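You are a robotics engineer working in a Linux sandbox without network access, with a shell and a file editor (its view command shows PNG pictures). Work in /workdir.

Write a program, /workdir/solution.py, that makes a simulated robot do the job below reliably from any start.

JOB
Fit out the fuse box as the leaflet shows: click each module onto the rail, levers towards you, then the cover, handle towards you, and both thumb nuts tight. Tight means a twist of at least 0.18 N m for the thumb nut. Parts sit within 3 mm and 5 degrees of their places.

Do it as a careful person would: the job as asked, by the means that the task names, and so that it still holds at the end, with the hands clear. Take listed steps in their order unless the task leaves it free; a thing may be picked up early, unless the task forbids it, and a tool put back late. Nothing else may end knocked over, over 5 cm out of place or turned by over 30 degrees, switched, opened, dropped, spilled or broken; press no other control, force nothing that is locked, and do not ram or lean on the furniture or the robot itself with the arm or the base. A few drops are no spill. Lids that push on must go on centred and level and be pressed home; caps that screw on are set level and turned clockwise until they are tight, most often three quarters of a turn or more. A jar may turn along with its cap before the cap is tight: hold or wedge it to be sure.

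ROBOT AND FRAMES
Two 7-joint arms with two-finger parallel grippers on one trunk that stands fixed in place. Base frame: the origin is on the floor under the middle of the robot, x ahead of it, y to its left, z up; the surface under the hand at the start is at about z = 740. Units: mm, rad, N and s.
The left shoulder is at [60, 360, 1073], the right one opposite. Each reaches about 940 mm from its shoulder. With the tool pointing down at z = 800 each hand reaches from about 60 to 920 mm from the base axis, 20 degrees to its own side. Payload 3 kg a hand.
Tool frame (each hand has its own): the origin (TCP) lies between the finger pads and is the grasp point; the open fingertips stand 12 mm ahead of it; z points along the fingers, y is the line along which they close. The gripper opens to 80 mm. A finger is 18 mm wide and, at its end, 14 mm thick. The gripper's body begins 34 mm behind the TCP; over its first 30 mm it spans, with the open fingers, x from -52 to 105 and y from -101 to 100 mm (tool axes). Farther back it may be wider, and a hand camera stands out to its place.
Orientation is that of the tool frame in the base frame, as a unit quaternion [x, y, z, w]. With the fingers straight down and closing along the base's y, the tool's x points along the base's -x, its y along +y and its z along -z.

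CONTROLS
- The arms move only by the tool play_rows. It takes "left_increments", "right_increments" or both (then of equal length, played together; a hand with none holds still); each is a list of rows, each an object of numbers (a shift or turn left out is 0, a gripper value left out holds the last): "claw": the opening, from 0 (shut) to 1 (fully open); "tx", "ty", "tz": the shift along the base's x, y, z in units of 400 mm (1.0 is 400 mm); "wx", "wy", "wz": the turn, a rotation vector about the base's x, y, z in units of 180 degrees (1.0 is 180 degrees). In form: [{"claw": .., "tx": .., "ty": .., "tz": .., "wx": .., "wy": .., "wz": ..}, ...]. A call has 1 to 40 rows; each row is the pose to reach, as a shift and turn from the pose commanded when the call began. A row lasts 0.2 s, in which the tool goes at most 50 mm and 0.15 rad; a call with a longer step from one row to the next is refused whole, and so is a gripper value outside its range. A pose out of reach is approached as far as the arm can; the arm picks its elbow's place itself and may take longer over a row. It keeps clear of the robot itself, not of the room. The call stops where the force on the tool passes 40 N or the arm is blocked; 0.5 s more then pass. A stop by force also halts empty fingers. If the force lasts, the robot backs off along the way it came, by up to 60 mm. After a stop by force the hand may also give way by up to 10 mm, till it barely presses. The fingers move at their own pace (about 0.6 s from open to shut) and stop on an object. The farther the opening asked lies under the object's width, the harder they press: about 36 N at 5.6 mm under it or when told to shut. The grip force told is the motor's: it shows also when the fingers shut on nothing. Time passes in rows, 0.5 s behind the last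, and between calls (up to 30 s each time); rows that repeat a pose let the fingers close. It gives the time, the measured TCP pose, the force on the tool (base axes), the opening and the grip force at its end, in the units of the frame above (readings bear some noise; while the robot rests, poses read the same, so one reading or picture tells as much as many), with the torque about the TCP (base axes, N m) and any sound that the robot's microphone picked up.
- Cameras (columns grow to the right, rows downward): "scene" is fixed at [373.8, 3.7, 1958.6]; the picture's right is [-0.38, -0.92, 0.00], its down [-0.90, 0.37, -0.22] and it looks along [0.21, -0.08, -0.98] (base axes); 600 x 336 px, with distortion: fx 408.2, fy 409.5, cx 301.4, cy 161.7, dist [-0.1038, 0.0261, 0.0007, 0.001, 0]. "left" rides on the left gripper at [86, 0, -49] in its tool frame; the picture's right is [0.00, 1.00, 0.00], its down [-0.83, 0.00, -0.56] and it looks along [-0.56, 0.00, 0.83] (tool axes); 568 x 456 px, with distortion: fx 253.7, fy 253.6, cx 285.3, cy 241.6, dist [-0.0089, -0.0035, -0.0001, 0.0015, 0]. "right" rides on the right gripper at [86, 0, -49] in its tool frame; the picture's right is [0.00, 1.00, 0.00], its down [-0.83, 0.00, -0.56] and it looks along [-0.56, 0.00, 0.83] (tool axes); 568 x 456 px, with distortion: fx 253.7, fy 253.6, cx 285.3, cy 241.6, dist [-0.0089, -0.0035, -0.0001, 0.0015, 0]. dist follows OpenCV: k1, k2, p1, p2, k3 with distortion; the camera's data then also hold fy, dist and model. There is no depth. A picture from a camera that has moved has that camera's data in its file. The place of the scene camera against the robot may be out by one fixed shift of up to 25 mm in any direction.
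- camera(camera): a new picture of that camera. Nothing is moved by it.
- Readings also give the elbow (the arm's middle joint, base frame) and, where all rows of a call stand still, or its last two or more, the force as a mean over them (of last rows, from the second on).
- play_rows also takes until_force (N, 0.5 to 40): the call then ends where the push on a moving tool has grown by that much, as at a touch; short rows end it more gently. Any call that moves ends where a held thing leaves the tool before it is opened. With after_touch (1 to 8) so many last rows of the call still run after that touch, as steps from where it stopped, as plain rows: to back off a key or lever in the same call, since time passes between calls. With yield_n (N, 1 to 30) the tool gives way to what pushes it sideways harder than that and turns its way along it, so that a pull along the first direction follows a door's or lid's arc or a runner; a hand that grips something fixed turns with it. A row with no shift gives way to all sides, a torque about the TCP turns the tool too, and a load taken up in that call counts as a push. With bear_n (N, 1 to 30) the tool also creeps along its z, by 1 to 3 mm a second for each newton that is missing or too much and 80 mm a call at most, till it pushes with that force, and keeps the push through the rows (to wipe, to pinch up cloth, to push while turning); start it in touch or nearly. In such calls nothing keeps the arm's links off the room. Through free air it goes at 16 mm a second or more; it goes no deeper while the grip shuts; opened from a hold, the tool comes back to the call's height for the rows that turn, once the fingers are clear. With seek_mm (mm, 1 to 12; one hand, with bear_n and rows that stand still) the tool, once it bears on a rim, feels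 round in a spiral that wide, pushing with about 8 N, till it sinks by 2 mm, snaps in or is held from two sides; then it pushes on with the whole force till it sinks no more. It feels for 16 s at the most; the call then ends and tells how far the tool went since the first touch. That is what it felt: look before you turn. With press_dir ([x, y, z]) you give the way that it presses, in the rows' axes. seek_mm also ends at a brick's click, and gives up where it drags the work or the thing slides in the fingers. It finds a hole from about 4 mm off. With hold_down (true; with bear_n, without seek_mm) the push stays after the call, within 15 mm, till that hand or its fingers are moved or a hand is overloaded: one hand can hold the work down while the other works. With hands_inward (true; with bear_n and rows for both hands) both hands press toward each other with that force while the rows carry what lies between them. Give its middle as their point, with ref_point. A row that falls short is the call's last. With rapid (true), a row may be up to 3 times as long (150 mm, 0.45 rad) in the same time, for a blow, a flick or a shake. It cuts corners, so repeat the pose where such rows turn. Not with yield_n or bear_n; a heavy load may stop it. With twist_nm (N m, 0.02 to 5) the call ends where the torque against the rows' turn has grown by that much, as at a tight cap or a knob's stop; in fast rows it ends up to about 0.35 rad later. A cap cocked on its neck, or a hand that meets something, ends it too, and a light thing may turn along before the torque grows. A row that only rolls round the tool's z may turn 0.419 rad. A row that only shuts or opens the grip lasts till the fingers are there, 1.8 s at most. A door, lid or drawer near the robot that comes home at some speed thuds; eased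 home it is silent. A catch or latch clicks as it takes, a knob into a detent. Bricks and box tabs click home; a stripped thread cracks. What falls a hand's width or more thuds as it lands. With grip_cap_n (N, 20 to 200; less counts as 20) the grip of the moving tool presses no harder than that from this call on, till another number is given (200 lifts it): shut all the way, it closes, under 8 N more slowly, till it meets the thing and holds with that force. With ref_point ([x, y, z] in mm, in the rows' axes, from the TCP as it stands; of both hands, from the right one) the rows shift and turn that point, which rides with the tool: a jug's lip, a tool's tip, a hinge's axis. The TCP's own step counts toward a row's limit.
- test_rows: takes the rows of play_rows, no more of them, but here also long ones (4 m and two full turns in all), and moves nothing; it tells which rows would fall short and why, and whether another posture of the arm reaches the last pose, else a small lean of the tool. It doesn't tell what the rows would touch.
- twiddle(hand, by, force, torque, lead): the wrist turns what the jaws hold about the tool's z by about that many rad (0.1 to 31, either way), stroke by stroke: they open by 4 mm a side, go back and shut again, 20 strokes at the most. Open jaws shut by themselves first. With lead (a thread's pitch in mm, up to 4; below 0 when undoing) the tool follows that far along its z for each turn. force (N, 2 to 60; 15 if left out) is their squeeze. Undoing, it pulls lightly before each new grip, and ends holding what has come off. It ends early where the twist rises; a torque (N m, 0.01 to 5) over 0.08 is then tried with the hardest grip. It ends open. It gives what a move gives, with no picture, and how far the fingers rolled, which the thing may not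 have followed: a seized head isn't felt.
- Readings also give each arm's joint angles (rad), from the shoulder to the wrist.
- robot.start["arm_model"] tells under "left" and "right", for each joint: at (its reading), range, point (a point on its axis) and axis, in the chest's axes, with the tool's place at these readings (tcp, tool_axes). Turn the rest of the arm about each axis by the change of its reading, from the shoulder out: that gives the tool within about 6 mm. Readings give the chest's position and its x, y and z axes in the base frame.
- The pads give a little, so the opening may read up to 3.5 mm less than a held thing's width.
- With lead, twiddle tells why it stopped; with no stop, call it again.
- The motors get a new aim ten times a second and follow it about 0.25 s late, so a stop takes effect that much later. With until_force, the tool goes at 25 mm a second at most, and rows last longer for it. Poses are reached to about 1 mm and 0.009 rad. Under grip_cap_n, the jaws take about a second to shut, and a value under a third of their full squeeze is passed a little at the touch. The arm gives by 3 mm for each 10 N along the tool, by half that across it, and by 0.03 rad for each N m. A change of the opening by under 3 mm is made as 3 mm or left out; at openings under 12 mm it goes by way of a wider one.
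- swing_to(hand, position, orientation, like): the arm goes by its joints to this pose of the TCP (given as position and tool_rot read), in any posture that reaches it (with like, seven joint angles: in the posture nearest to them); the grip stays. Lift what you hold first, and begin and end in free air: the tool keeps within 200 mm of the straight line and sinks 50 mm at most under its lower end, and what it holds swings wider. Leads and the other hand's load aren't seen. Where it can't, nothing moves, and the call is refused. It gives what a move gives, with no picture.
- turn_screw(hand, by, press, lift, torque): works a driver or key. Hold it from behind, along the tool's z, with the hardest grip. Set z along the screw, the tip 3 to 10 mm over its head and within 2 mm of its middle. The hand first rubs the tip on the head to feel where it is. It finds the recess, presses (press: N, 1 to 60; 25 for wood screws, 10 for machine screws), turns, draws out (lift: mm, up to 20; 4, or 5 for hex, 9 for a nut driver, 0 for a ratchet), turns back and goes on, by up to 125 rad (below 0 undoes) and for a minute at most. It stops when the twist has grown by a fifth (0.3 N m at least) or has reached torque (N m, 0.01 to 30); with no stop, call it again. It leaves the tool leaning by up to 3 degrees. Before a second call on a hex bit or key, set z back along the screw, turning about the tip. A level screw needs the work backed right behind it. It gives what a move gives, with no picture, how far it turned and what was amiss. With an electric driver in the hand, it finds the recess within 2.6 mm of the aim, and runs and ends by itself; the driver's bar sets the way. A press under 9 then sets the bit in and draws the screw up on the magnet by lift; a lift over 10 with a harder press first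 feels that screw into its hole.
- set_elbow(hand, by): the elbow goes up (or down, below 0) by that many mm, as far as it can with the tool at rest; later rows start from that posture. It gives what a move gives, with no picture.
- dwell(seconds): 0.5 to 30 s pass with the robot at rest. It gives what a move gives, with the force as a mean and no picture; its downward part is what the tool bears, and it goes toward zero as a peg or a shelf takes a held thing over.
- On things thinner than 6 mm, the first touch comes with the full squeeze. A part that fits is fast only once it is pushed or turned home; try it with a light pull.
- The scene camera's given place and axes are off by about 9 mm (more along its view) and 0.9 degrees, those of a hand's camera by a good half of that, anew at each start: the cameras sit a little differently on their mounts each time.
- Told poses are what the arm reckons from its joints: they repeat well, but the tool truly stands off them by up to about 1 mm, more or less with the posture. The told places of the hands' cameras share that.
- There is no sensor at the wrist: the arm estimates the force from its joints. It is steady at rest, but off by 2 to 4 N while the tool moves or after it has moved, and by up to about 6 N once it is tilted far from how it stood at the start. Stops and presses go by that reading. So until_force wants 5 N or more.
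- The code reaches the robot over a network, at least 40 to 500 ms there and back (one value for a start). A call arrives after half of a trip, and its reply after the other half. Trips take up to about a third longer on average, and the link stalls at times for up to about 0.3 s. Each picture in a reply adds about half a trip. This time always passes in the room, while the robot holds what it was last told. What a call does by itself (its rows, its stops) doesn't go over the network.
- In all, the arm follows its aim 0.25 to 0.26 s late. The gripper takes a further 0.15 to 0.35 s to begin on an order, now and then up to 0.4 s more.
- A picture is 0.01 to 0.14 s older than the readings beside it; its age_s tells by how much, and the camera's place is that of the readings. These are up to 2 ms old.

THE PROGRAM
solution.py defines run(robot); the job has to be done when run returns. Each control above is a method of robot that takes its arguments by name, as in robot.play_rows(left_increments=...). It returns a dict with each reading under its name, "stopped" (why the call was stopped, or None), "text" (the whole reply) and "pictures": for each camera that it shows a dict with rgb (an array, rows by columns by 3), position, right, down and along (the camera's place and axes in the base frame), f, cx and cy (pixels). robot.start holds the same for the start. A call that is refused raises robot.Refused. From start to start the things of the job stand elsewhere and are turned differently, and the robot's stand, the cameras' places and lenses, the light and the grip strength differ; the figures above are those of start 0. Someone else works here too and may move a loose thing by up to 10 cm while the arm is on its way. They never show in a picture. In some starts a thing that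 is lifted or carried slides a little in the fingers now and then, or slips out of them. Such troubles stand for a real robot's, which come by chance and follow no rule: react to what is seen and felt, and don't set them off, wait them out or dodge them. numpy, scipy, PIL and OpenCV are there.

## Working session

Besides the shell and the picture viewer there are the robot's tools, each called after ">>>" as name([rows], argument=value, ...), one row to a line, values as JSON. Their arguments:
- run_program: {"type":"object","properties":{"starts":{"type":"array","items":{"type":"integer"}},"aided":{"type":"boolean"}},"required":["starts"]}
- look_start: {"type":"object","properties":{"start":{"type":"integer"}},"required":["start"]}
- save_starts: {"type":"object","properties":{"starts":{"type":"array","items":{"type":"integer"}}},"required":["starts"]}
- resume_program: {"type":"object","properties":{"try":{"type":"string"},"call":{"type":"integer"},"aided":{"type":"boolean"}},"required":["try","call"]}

Start 0 reads:
time_s: 0.0
left_position: [534.4, 244.1, 1006.1]
left_tool_rot: [0.0, 1.0, 0.0, 0.0]
left_force: [0.0, 0.0, 0.0]
left_moment: [0.0, 0.0, 0.0]
left_grip_width: 80.1
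left_finger_force: 0.1
left_joint angles: [0.133, -0.094, 0.106, 2.36, 0.014, 0.876, 0.23]
left_elbow: [109.9, 344.3, 1395.1]
right_position: [621.3, -315.1, 1073.7]
right_tool_rot: [0.0, 1.0, 0.0, 0.001]
right_force: [0.0, 0.0, 0.0]
right_moment: [0.0, 0.0, 0.0]
right_grip_width: 80.1
right_finger_force: 0.2
right_joint angles: [0.091, 0.044, -0.01, 2.009, 0.002, 1.089, 0.079]
right_elbow: [156.1, -352.1, 1385.0]
chest position: [-0.1, -0.1, 1073.0]
chest axes: [[1.0, 0.0, 0.0], [0.0, 1.0, 0.0], [0.0, 0.0, 1.0]]
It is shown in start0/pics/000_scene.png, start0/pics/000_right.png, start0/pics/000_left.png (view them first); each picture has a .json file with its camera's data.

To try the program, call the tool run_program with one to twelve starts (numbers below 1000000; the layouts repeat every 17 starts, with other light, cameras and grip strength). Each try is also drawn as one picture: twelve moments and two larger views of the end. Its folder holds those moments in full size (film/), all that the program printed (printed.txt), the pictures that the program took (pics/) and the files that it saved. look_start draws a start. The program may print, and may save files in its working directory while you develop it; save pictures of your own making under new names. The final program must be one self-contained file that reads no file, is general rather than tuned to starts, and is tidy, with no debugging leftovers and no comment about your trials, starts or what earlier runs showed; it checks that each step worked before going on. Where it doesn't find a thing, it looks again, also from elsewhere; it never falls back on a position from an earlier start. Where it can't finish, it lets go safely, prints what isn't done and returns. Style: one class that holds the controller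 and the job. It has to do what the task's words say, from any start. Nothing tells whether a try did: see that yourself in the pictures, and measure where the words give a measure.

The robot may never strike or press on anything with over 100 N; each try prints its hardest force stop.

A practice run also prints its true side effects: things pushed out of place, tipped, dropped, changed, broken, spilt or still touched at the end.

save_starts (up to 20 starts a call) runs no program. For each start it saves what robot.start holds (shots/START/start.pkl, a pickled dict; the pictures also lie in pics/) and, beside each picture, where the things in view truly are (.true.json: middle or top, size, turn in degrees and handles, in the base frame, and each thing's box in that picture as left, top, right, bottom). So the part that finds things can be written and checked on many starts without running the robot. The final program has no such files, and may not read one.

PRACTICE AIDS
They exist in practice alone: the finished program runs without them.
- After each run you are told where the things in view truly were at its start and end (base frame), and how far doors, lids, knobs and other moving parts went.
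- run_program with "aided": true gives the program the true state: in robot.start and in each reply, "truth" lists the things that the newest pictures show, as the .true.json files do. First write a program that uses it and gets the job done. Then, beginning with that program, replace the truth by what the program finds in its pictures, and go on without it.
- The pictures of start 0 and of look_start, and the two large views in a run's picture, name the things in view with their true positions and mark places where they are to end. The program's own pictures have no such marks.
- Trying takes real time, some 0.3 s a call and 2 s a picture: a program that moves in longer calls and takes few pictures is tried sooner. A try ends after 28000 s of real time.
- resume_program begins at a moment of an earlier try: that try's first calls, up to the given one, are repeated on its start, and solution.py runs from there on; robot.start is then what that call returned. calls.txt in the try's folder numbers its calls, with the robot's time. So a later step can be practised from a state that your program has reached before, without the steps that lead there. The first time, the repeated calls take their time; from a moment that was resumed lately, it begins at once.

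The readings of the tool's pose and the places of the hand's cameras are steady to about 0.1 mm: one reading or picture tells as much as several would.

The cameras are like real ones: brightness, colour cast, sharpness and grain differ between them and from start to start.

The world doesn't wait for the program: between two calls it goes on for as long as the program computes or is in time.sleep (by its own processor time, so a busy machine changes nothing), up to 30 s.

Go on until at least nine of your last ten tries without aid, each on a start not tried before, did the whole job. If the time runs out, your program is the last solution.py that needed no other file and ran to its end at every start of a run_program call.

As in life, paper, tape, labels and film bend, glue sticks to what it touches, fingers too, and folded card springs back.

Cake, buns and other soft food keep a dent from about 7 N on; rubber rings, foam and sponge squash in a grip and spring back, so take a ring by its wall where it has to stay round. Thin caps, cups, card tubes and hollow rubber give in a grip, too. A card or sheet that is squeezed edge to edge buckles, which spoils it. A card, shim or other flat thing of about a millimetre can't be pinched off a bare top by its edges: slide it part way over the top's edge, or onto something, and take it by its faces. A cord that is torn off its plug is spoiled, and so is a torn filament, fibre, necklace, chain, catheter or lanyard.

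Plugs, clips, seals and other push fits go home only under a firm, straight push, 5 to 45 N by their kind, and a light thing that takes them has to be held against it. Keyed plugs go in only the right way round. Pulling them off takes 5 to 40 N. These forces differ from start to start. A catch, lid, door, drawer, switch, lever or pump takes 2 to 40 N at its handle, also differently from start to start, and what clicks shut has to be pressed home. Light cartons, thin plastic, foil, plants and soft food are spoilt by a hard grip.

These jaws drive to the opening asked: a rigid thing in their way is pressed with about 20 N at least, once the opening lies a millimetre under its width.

```bash
cd /workdir; ls -laR . | head -50; cat start0/pics/*.json; nproc; free -g; python3 -c "import cv2, scipy, numpy; print(cv2.__version__, scipy.__version__, numpy.__version__)"; pip list 2>/dev/null
```

```text
.:
total 16
drwxr-xr-x  4 agent agent 4096 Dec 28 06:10 .
drwxr-xr-x 22 root  root  4096 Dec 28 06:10 ..
drwxr-xr-x  2 agent agent 4096 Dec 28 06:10 pics
drwxr-xr-x  3 agent agent 4096 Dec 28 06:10 start0

./pics:
total 8
drwxr-xr-x 2 agent agent 4096 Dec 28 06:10 .
drwxr-xr-x 4 agent agent 4096 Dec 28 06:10 ..

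./start0:
total 12
drwxr-xr-x 3 agent agent 4096 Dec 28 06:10 .
drwxr-xr-x 4 agent agent 4096 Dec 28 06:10 ..
drwxr-xr-x 2 agent agent 4096 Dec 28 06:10 pics

./start0/pics:
total 1132
drwxr-xr-x 2 agent agent   4096 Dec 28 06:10 .
drwxr-xr-x 3 agent agent   4096 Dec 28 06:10 ..
-rw-r--r-- 1 agent agent    272 Jan  1  1970 000_left.json
-rw-r--r-- 1 agent agent 392586 Jan  1  1970 000_left.png
-rw-r--r-- 1 agent agent    272 Jan  1  1970 000_right.json
-rw-r--r-- 1 agent agent 400076 Jan  1  1970 000_right.png
-rw-r--r-- 1 agent agent    270 Jan  1  1970 000_scene.json
-rw-r--r-- 1 agent agent 340693 Jan  1  1970 000_scene.png
{"position": [447.5, 243.3, 1056.4], "right": [-0.0004, 1.0, -0.0015], "down": [0.827, 0.0011, 0.5622], "along": [0.5622, -0.001, -0.827], "f": 253.7, "cx": 285.3, "cy": 241.6, "fy": 253.6, "dist": [-0.0089, -0.0035, -0.0001, 0.0015, 0], "model": "radial", "age_s": 0.019}{"position": [535.2, -314.5, 1121.5], "right": [0.0001, 1.0, -0.0002], "down": [0.8264, 0.0, 0.5632], "along": [0.5632, -0.0002, -0.8264], "f": 253.7, "cx": 285.3, "cy": 241.6, "fy": 253.6, "dist": [-0.0089, -0.0035, -0.0001, 0.0015, 0], "model": "radial", "age_s": 0.046}{"position": [373.8, 3.7, 1958.6], "right": [-0.381, -0.9246, 0.0], "down": [-0.9015, 0.3715, -0.222], "along": [0.2052, -0.0846, -0.9751], "f": 408.2, "cx": 301.4, "cy": 161.7, "fy": 409.5, "dist": [-0.1038, 0.0261, 0.0007, 0.001, 0], "model": "radial", "age_s": 0.021}2
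               total        used        free      shared  buff/cache   available
Mem:               3           0           3           0           0           3
Swap:              0           0           0
4.12.0 1.16.1 2.3.5
```

View /workdir/start0/pics/000_scene.png

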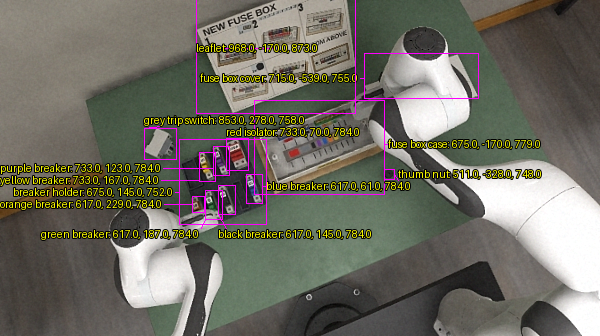

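View /workdir/start0/pics/000_left.png

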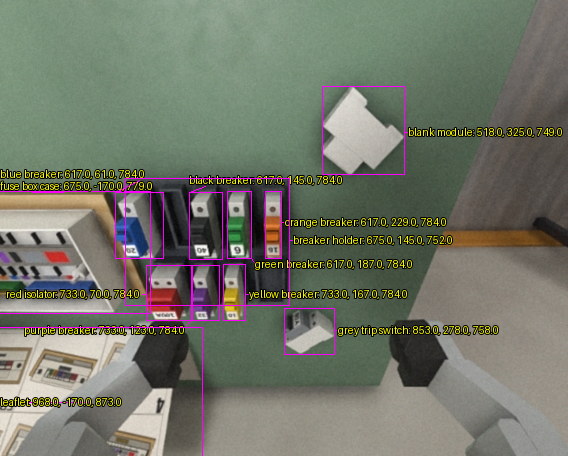

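View /workdir/start0/pics/000_right.png

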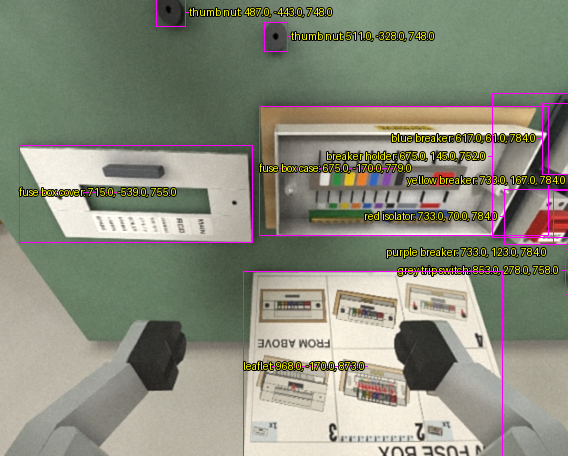

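>>> save_starts(starts=[0,1,2,3,4,5,6,7,8,9,10,11,12,13,14,15,16])

```text
shots/0: start.pkl, pics/000_scene.true.json, pics/000_right.true.json, pics/000_left.true.json
shots/1: start.pkl, pics/000_scene.true.json, pics/000_right.true.json, pics/000_left.true.json
shots/2: start.pkl, pics/000_scene.true.json, pics/000_right.true.json, pics/000_left.true.json
shots/3: start.pkl, pics/000_scene.true.json, pics/000_right.true.json, pics/000_left.true.json
shots/4: start.pkl, pics/000_scene.true.json, pics/000_right.true.json, pics/000_left.true.json
shots/5: start.pkl, pics/000_scene.true.json, pics/000_right.true.json, pics/000_left.true.json
shots/6: start.pkl, pics/000_scene.true.json, pics/000_right.true.json, pics/000_left.true.json
shots/7: start.pkl, pics/000_scene.true.json, pics/000_right.true.json, pics/000_left.true.json
shots/8: start.pkl, pics/000_scene.true.json, pics/000_right.true.json, pics/000_left.true.json
shots/9: start.pkl, pics/000_scene.true.json, pics/000_right.true.json, pics/000_left.true.json
shots/10: start.pkl, pics/000_scene.true.json, pics/000_right.true.json, pics/000_left.true.json
shots/11: start.pkl, pics/000_scene.true.json, pics/000_right.true.json, pics/000_left.true.json
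shots/12: start.pkl, pics/000_scene.true.json, pics/000_right.true.json, pics/000_left.true.json
shots/13: start.pkl, pics/000_scene.true.json, pics/000_right.true.json, pics/000_left.true.json
shots/14: start.pkl, pics/000_scene.true.json, pics/000_right.true.json, pics/000_left.true.json
shots/15: start.pkl, pics/000_scene.true.json, pics/000_right.true.json, pics/000_left.true.json
shots/16: start.pkl, pics/000_scene.true.json, pics/000_right.true.json, pics/000_left.true.json
```

>>> look_start(start=1)

```text
time_s: 0.0
left_position: [553.2, 348.7, 1006.0]
left_tool_rot: [0.001, 1.0, 0.001, 0.001]
left_force: [0.0, 0.0, 0.0]
left_moment: [0.0, 0.0, 0.0]
left_grip_width: 80.0
left_finger_force: 0.1
left_joint angles: [0.009, -0.08, 0.014, 2.344, 0.0, 0.876, 0.023]
left_elbow: [117.0, 358.0, 1395.0]
right_position: [562.5, -110.0, 1006.7]
right_tool_rot: [0.0, 1.0, 0.0, 0.0]
right_force: [0.0, 0.0, 0.0]
right_moment: [0.0, 0.0, 0.0]
right_grip_width: 80.0
right_finger_force: 0.1
right_joint angles: [0.368, 0.11, 0.096, 2.105, -0.014, 0.929, 0.471]
right_elbow: [166.0, -311.2, 1378.1]
chest position: [0.2, -0.1, 1073.0]
chest axes: [[1.0, -0.0002, 0.0], [0.0002, 1.0, 0.0], [0.0, 0.0, 1.0]]
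pictures: runs/002_start1/pics/000_scene.png, runs/002_start1/pics/000_right.png, runs/002_start1/pics/000_left.png
```

```bash
cd /workdir; ls -R shots/0 runs; python3 - <<'E'
import pickle, json
s=pickle.load(open('shots/0/start.pkl','rb'))
for k,v in s.items():
    if k=='pictures':
        for c,p in v.items(): print(c,{a:(b if a!='rgb' else b.shape) for a,b in p.items()})
    else: print(k,repr(v))
for c in ['scene','left','right']:
    print(c); 
    for t in json.load(open(f'shots/0/pics/000_{c}.true.json')): print(t)
E
```

```text
runs:
002_start1

runs/002_start1:
pics

runs/002_start1/pics:
000_left.json
000_left.png
000_right.json
000_right.png
000_scene.json
000_scene.png

shots/0:
pics
start.pkl

shots/0/pics:
000_left.json
000_left.png
000_left.true.json
000_right.json
000_right.png
000_right.true.json
000_scene.json
000_scene.png
000_scene.true.json
stopped None
text 'time_s: 0.0\nleft_position: [534.4, 244.1, 1006.1]\nleft_tool_rot: [0.0, 1.0, 0.0, 0.0]\nleft_force: [0.0, 0.0, 0.0]\nleft_moment: [0.0, 0.0, 0.0]\nleft_grip_width: 80.1\nleft_finger_force: 0.1\nleft_joint angles: [0.133, -0.094, 0.106, 2.36, 0.014, 0.876, 0.23]\nleft_elbow: [109.9, 344.3, 1395.1]\nright_position: [621.3, -315.1, 1073.7]\nright_tool_rot: [0.0, 1.0, 0.0, 0.001]\nright_force: [0.0, 0.0, 0.0]\nright_moment: [0.0, 0.0, 0.0]\nright_grip_width: 80.1\nright_finger_force: 0.2\nright_joint angles: [0.091, 0.044, -0.01, 2.009, 0.002, 1.089, 0.079]\nright_elbow: [156.1, -352.1, 1385.0]\nchest position: [-0.1, -0.1, 1073.0]\nchest axes: [[1.0, 0.0, 0.0], [0.0, 1.0, 0.0], [0.0, 0.0, 1.0]]'
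time_s 0.0
left_position [534.4, 244.1, 1006.1]
left_tool_rot [0.0, 1.0, 0.0, 0.0]
left_force [0.0, 0.0, 0.0]
left_moment [0.0, 0.0, 0.0]
left_grip_width 80.1
left_finger_force 0.1
left_joint angles [0.133, -0.094, 0.106, 2.36, 0.014, 0.876, 0.23]
left_elbow [109.9, 344.3, 1395.1]
right_position [621.3, -315.1, 1073.7]
right_tool_rot [0.0, 1.0, 0.0, 0.001]
right_force [0.0, 0.0, 0.0]
right_moment [0.0, 0.0, 0.0]
right_grip_width 80.1
right_finger_force 0.2
right_joint angles [0.091, 0.044, -0.01, 2.009, 0.002, 1.089, 0.079]
right_elbow [156.1, -352.1, 1385.0]
chest position [-0.1, -0.1, 1073.0]
chest axes [[1.0, 0.0, 0.0], [0.0, 1.0, 0.0], [0.0, 0.0, 1.0]]
scene {'position': array([ 373.8,    3.7, 1958.6]), 'right': array([-0.381 , -0.9246,  0.    ]), 'down': array([-0.9015,  0.3715, -0.222 ]), 'along': array([ 0.2052, -0.0846, -0.9751]), 'f': 408.2, 'cx': 301.4, 'cy': 161.7, 'fy': 409.5, 'dist': array([-0.1038,  0.0261,  0.0007,  0.001 ,  0.    ]), 'model': 'radial', 'age_s': 0.021, 'rgb': (336, 600, 3)}
right {'position': array([ 535.2, -314.5, 1121.5]), 'right': array([ 1.e-04,  1.e+00, -2.e-04]), 'down': array([0.8264, 0.    , 0.5632]), 'along': array([ 5.632e-01, -2.000e-04, -8.264e-01]), 'f': 253.7, 'cx': 285.3, 'cy': 241.6, 'fy': 253.6, 'dist': array([-0.0089, -0.0035, -0.0001,  0.0015,  0.    ]), 'model': 'radial', 'age_s': 0.046, 'rgb': (456, 568, 3)}
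left {'position': array([ 447.5,  243.3, 1056.4]), 'right': array([-4.0e-04,  1.0e+00, -1.5e-03]), 'down': array([0.827 , 0.0011, 0.5622]), 'along': array([ 0.5622, -0.001 , -0.827 ]), 'f': 253.7, 'cx': 285.3, 'cy': 241.6, 'fy': 253.6, 'dist': array([-0.0089, -0.0035, -0.0001,  0.0015,  0.    ]), 'model': 'radial', 'age_s': 0.019, 'rgb': (456, 568, 3)}
arm_model {'left': {'at': [0.13265, -0.09477, 0.10629, 2.35934, 0.01344, 0.87633, 0.23038], 'range': [[-2.86234, 2.86234], [-1.72788, 1.72788], [-2.86234, 2.86234], [0.10472, 3.03687], [-2.86234, 2.86234], [-0.57596, 3.12414], [-3.64774, 2.07694]], 'point': [[60.0, 360.0, 0.0], [60.0, 360.0, 0.0], [30.4, 364.0, 314.6], [110.1, 344.5, 322.3], [448.6, 264.1, 140.1], [448.6, 264.1, 140.1], [534.3, 244.0, 33.1]], 'axis': [[0.0, 0.0, -1.0], [0.1322, 0.9912, 0.0], [0.0938, -0.0125, -0.9955], [0.2362, 0.9717, 0.01], [-0.7483, 0.1753, 0.6398], [0.2278, 0.9737, -0.0003], [-0.0002, 0.0004, 1.0]], 'slides': [False, False, False, False, False, False, False], 'tcp': [534.4, 244.0, -66.9], 'tool_axes': [[-1.0, -0.0006, -0.0002], [-0.0006, 1.0, -0.0004], [0.0002, -0.0004, -1.0]]}, 'right': {'at': [0.09023, 0.04346, -0.01065, 2.00835, 0.00122, 1.08856, 0.07906], 'range': [[-2.86234, 2.86234], [-1.72788, 1.72788], [-2.86234, 2.86234], [0.10472, 3.03687], [-2.86234, 2.86234], [-0.57596, 3.12414], [-3.64774, 2.07694]], 'point': [[60.0, -360.0, 0.0], [60.0, -360.0, 0.0], [73.7, -358.8, 315.7], [155.8, -352.2, 312.1], [533.2, -322.2, 207.6], [533.2, -322.2, 207.6], [621.1, -315.2, 100.7]], 'axis': [[0.0, 0.0, 1.0], [-0.0901, 0.9959, 0.0], [0.0433, 0.0039, 0.9991], [-0.0795, 0.9968, -0.0005], [0.8837, 0.0702, -0.4627], [-0.0789, 0.9969, 0.0006], [0.0012, 0.0007, -1.0]], 'slides': [False, False, False, False, False, False, False], 'tcp': [621.2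, -315.1, 0.7], 'tool_axes': [[-1.0, 0.0, -0.0012], [0.0, 1.0, 0.0007], [0.0012, 0.0007, -1.0]]}}
scene
time_s
things
left
time_s
things
right
time_s
things
```

View /workdir/runs/002_start1/pics/000_scene.png

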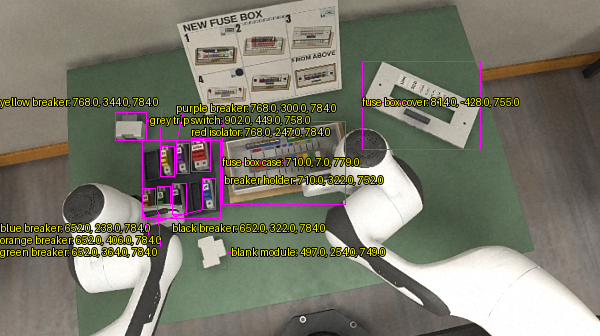

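```bash
cd /workdir; python3 - <<'E'
import pickle, json
for c in ['scene','left','right']:
    print(c); 
    for t in json.load(open(f'shots/0/pics/000_{c}.true.json'))['things']: print(t)
E
```

```text
scene
{'name': 'fuse box case', 'centre': [675.0, -170.0, 779.0], 'size': [360.0, 184.0, 79.0], 'yaw': -90.0, 'tilt': 0, 'foot_top_z': [740.0, 819.0], 'box': [254, 100, 384, 194]}
{'name': 'fuse box cover', 'centre': [715.0, -539.0, 755.0], 'size': [329.0, 153.0, 30.0], 'yaw': -92.0, 'tilt': 0, 'foot_top_z': [740.0, 770.0], 'box': [364, 53, 478, 98]}
{'name': 'red isolator', 'centre': [733.0, 70.0, 784.0], 'size': [35.0, 80.0, 75.0], 'yaw': -90.0, 'tilt': 0, 'foot_top_z': [746.0, 822.0], 'box': [226, 138, 248, 170]}
{'name': 'grey trip switch', 'centre': [853.0, 278.0, 758.0], 'size': [35.0, 80.0, 75.0], 'yaw': 43.0, 'tilt': 90, 'foot_top_z': [740.0, 775.0], 'box': [144, 128, 176, 159]}
{'name': 'black breaker', 'centre': [617.0, 145.0, 784.0], 'size': [17.0, 80.0, 75.0], 'yaw': -90.0, 'tilt': 0, 'foot_top_z': [746.0, 822.0], 'box': [218, 185, 235, 214]}
{'name': 'purple breaker', 'centre': [733.0, 123.0, 784.0], 'size': [17.0, 80.0, 75.0], 'yaw': -90.0, 'tilt': 0, 'foot_top_z': [746.0, 822.0], 'box': [213, 146, 229, 175]}
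{'name': 'blue breaker', 'centre': [617.0, 61.0, 784.0], 'size': [17.0, 80.0, 75.0], 'yaw': -90.0, 'tilt': 0, 'foot_top_z': [746.0, 822.0], 'box': [246, 174, 262, 203]}
{'name': 'orange breaker', 'centre': [617.0, 229.0, 784.0], 'size': [17.0, 80.0, 75.0], 'yaw': -90.0, 'tilt': 0, 'foot_top_z': [746.0, 822.0], 'box': [192, 196, 204, 212]}
{'name': 'yellow breaker', 'centre': [733.0, 167.0, 784.0], 'size': [17.0, 80.0, 75.0], 'yaw': -90.0, 'tilt': 0, 'foot_top_z': [746.0, 822.0], 'box': [199, 152, 215, 181]}
{'name': 'green breaker', 'centre': [617.0, 187.0, 784.0], 'size': [17.0, 80.0, 75.0], 'yaw': -90.0, 'tilt': 0, 'foot_top_z': [746.0, 822.0], 'box': [205, 190, 222, 219]}
{'name': 'blank module', 'centre': [518.0, 325.0, 749.0], 'size': [17.0, 80.0, 68.0], 'yaw': 143.0, 'tilt': 90, 'foot_top_z': [740.0, 757.0]}
{'name': 'thumb nut', 'centre': [487.0, -443.0, 748.0], 'size': [26.0, 26.0, 17.0], 'yaw': 175.0, 'tilt': 0, 'foot_top_z': [740.0, 757.0]}
{'name': 'thumb nut', 'centre': [511.0, -328.0, 748.0], 'size': [26.0, 26.0, 17.0], 'yaw': 69.0, 'tilt': 0, 'foot_top_z': [740.0, 757.0], 'box': [384, 169, 394, 179]}
{'name': 'breaker holder', 'centre': [675.0, 145.0, 752.0], 'size': [206.0, 216.0, 24.0], 'yaw': -90.0, 'tilt': 0, 'foot_top_z': [740.0, 764.0], 'box': [179, 139, 266, 224]}
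{'name': 'leaflet', 'centre': [968.0, -170.0, 873.0], 'size': [420.0, 193.0, 265.0], 'yaw': -90.0, 'tilt': 0, 'foot_top_z': [740.0, 1005.0], 'box': [196, -22, 355, 113]}
left
{'name': 'fuse box case', 'centre': [675.0, -170.0, 779.0], 'size': [360.0, 184.0, 79.0], 'yaw': -90.0, 'tilt': 0, 'foot_top_z': [740.0, 819.0], 'box': [-23, 191, 150, 313]}
{'name': 'fuse box cover', 'centre': [715.0, -539.0, 755.0], 'size': [329.0, 153.0, 30.0], 'yaw': -92.0, 'tilt': 0, 'foot_top_z': [740.0, 770.0]}
{'name': 'red isolator', 'centre': [733.0, 70.0, 784.0], 'size': [35.0, 80.0, 75.0], 'yaw': -90.0, 'tilt': 0, 'foot_top_z': [746.0, 822.0], 'box': [146, 265, 192, 320]}
{'name': 'grey trip switch', 'centre': [853.0, 278.0, 758.0], 'size': [35.0, 80.0, 75.0], 'yaw': 43.0, 'tilt': 90, 'foot_top_z': [740.0, 775.0], 'box': [284, 308, 334, 354]}
{'name': 'black breaker', 'centre': [617.0, 145.0, 784.0], 'size': [17.0, 80.0, 75.0], 'yaw': -90.0, 'tilt': 0, 'foot_top_z': [746.0, 822.0], 'box': [189, 192, 222, 259]}
{'name': 'purple breaker', 'centre': [733.0, 123.0, 784.0], 'size': [17.0, 80.0, 75.0], 'yaw': -90.0, 'tilt': 0, 'foot_top_z': [746.0, 822.0], 'box': [191, 265, 219, 320]}
{'name': 'blue breaker', 'centre': [617.0, 61.0, 784.0], 'size': [17.0, 80.0, 75.0], 'yaw': -90.0, 'tilt': 0, 'foot_top_z': [746.0, 822.0], 'box': [115, 192, 163, 258]}
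{'name': 'orange breaker', 'centre': [617.0, 229.0, 784.0], 'size': [17.0, 80.0, 75.0], 'yaw': -90.0, 'tilt': 0, 'foot_top_z': [746.0, 822.0], 'box': [265, 191, 281, 258]}
{'name': 'yellow breaker', 'centre': [733.0, 167.0, 784.0], 'size': [17.0, 80.0, 75.0], 'yaw': -90.0, 'tilt': 0, 'foot_top_z': [746.0, 822.0], 'box': [223, 264, 245, 320]}
{'name': 'green breaker', 'centre': [617.0, 187.0, 784.0], 'size': [17.0, 80.0, 75.0], 'yaw': -90.0, 'tilt': 0, 'foot_top_z': [746.0, 822.0], 'box': [227, 191, 251, 258]}
{'name': 'blank module', 'centre': [518.0, 325.0, 749.0], 'size': [17.0, 80.0, 68.0], 'yaw': 143.0, 'tilt': 90, 'foot_top_z': [740.0, 757.0], 'box': [322, 86, 404, 174]}
{'name': 'thumb nut', 'centre': [487.0, -443.0, 748.0], 'size': [26.0, 26.0, 17.0], 'yaw': 175.0, 'tilt': 0, 'foot_top_z': [740.0, 757.0]}
{'name': 'thumb nut', 'centre': [511.0, -328.0, 748.0], 'size': [26.0, 26.0, 17.0], 'yaw': 69.0, 'tilt': 0, 'foot_top_z': [740.0, 757.0]}
{'name': 'breaker holder', 'centre': [675.0, 145.0, 752.0], 'size': [206.0, 216.0, 24.0], 'yaw': -90.0, 'tilt': 0, 'foot_top_z': [740.0, 764.0], 'box': [125, 178, 289, 305]}
{'name': 'leaflet', 'centre': [968.0, -170.0, 873.0], 'size': [420.0, 193.0, 265.0], 'yaw': -90.0, 'tilt': 0, 'foot_top_z': [740.0, 1005.0], 'box': [-22, 327, 202, 480]}
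right
{'name': 'fuse box case', 'centre': [675.0, -170.0, 779.0], 'size': [360.0, 184.0, 79.0], 'yaw': -90.0, 'tilt': 0, 'foot_top_z': [740.0, 819.0], 'box': [259, 106, 548, 235]}
{'name': 'fuse box cover', 'centre': [715.0, -539.0, 755.0], 'size': [329.0, 153.0, 30.0], 'yaw': -92.0, 'tilt': 0, 'foot_top_z': [740.0, 770.0], 'box': [19, 145, 252, 242]}
{'name': 'red isolator', 'centre': [733.0, 70.0, 784.0], 'size': [35.0, 80.0, 75.0], 'yaw': -90.0, 'tilt': 0, 'foot_top_z': [746.0, 822.0], 'box': [504, 189, 576, 244]}
{'name': 'grey trip switch', 'centre': [853.0, 278.0, 758.0], 'size': [35.0, 80.0, 75.0], 'yaw': 43.0, 'tilt': 90, 'foot_top_z': [740.0, 775.0], 'box': [565, 249, 597, 294]}
{'name': 'black breaker', 'centre': [617.0, 145.0, 784.0], 'size': [17.0, 80.0, 75.0], 'yaw': -90.0, 'tilt': 0, 'foot_top_z': [746.0, 822.0]}
{'name': 'purple breaker', 'centre': [733.0, 123.0, 784.0], 'size': [17.0, 80.0, 75.0], 'yaw': -90.0, 'tilt': 0, 'foot_top_z': [746.0, 822.0], 'box': [553, 190, 597, 244]}
{'name': 'blue breaker', 'centre': [617.0, 61.0, 784.0], 'size': [17.0, 80.0, 75.0], 'yaw': -90.0, 'tilt': 0, 'foot_top_z': [746.0, 822.0], 'box': [542, 103, 597, 174]}
{'name': 'orange breaker', 'centre': [617.0, 229.0, 784.0], 'size': [17.0, 80.0, 75.0], 'yaw': -90.0, 'tilt': 0, 'foot_top_z': [746.0, 822.0]}
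{'name': 'yellow breaker', 'centre': [733.0, 167.0, 784.0], 'size': [17.0, 80.0, 75.0], 'yaw': -90.0, 'tilt': 0, 'foot_top_z': [746.0, 822.0], 'box': [580, 191, 597, 244]}
{'name': 'green breaker', 'centre': [617.0, 187.0, 784.0], 'size': [17.0, 80.0, 75.0], 'yaw': -90.0, 'tilt': 0, 'foot_top_z': [746.0, 822.0]}
{'name': 'blank module', 'centre': [518.0, 325.0, 749.0], 'size': [17.0, 80.0, 68.0], 'yaw': 143.0, 'tilt': 90, 'foot_top_z': [740.0, 757.0]}
{'name': 'thumb nut', 'centre': [487.0, -443.0, 748.0], 'size': [26.0, 26.0, 17.0], 'yaw': 175.0, 'tilt': 0, 'foot_top_z': [740.0, 757.0], 'box': [156, -7, 185, 26]}
{'name': 'thumb nut', 'centre': [511.0, -328.0, 748.0], 'size': [26.0, 26.0, 17.0], 'yaw': 69.0, 'tilt': 0, 'foot_top_z': [740.0, 757.0], 'box': [264, 22, 287, 51]}
{'name': 'breaker holder', 'centre': [675.0, 145.0, 752.0], 'size': [206.0, 216.0, 24.0], 'yaw': -90.0, 'tilt': 0, 'foot_top_z': [740.0, 764.0], 'box': [492, 93, 597, 237]}
{'name': 'leaflet', 'centre': [968.0, -170.0, 873.0], 'size': [420.0, 193.0, 265.0], 'yaw': -90.0, 'tilt': 0, 'foot_top_z': [740.0, 1005.0], 'box': [243, 271, 502, 467]}
```

```bash
cd /workdir; python3 - <<'E'
import cv2, numpy as np
ims=[cv2.imread(f'shots/{i}/pics/000_scene.png') for i in range(17)]
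print([i.shape for i in ims])
for i,im in enumerate(ims): cv2.putText(im,str(i),(5,25),0,0.9,(0,0,255),2)
ims.append(np.zeros_like(ims[0]))
cv2.imwrite('/tmp/a.png',np.vstack([np.hstack(ims[r*3:r*3+3]) for r in range(3)]))
cv2.imwrite('/tmp/b.png',np.vstack([np.hstack(ims[r*3:r*3+3]) for r in range(3,6)]))
E
```

```text
[(336, 600, 3), (336, 600, 3), (336, 600, 3), (336, 600, 3), (336, 600, 3), (336, 600, 3), (336, 600, 3), (336, 600, 3), (336, 600, 3), (336, 600, 3), (336, 600, 3), (336, 600, 3), (336, 600, 3), (336, 600, 3), (336, 600, 3), (336, 600, 3), (336, 600, 3)]
```

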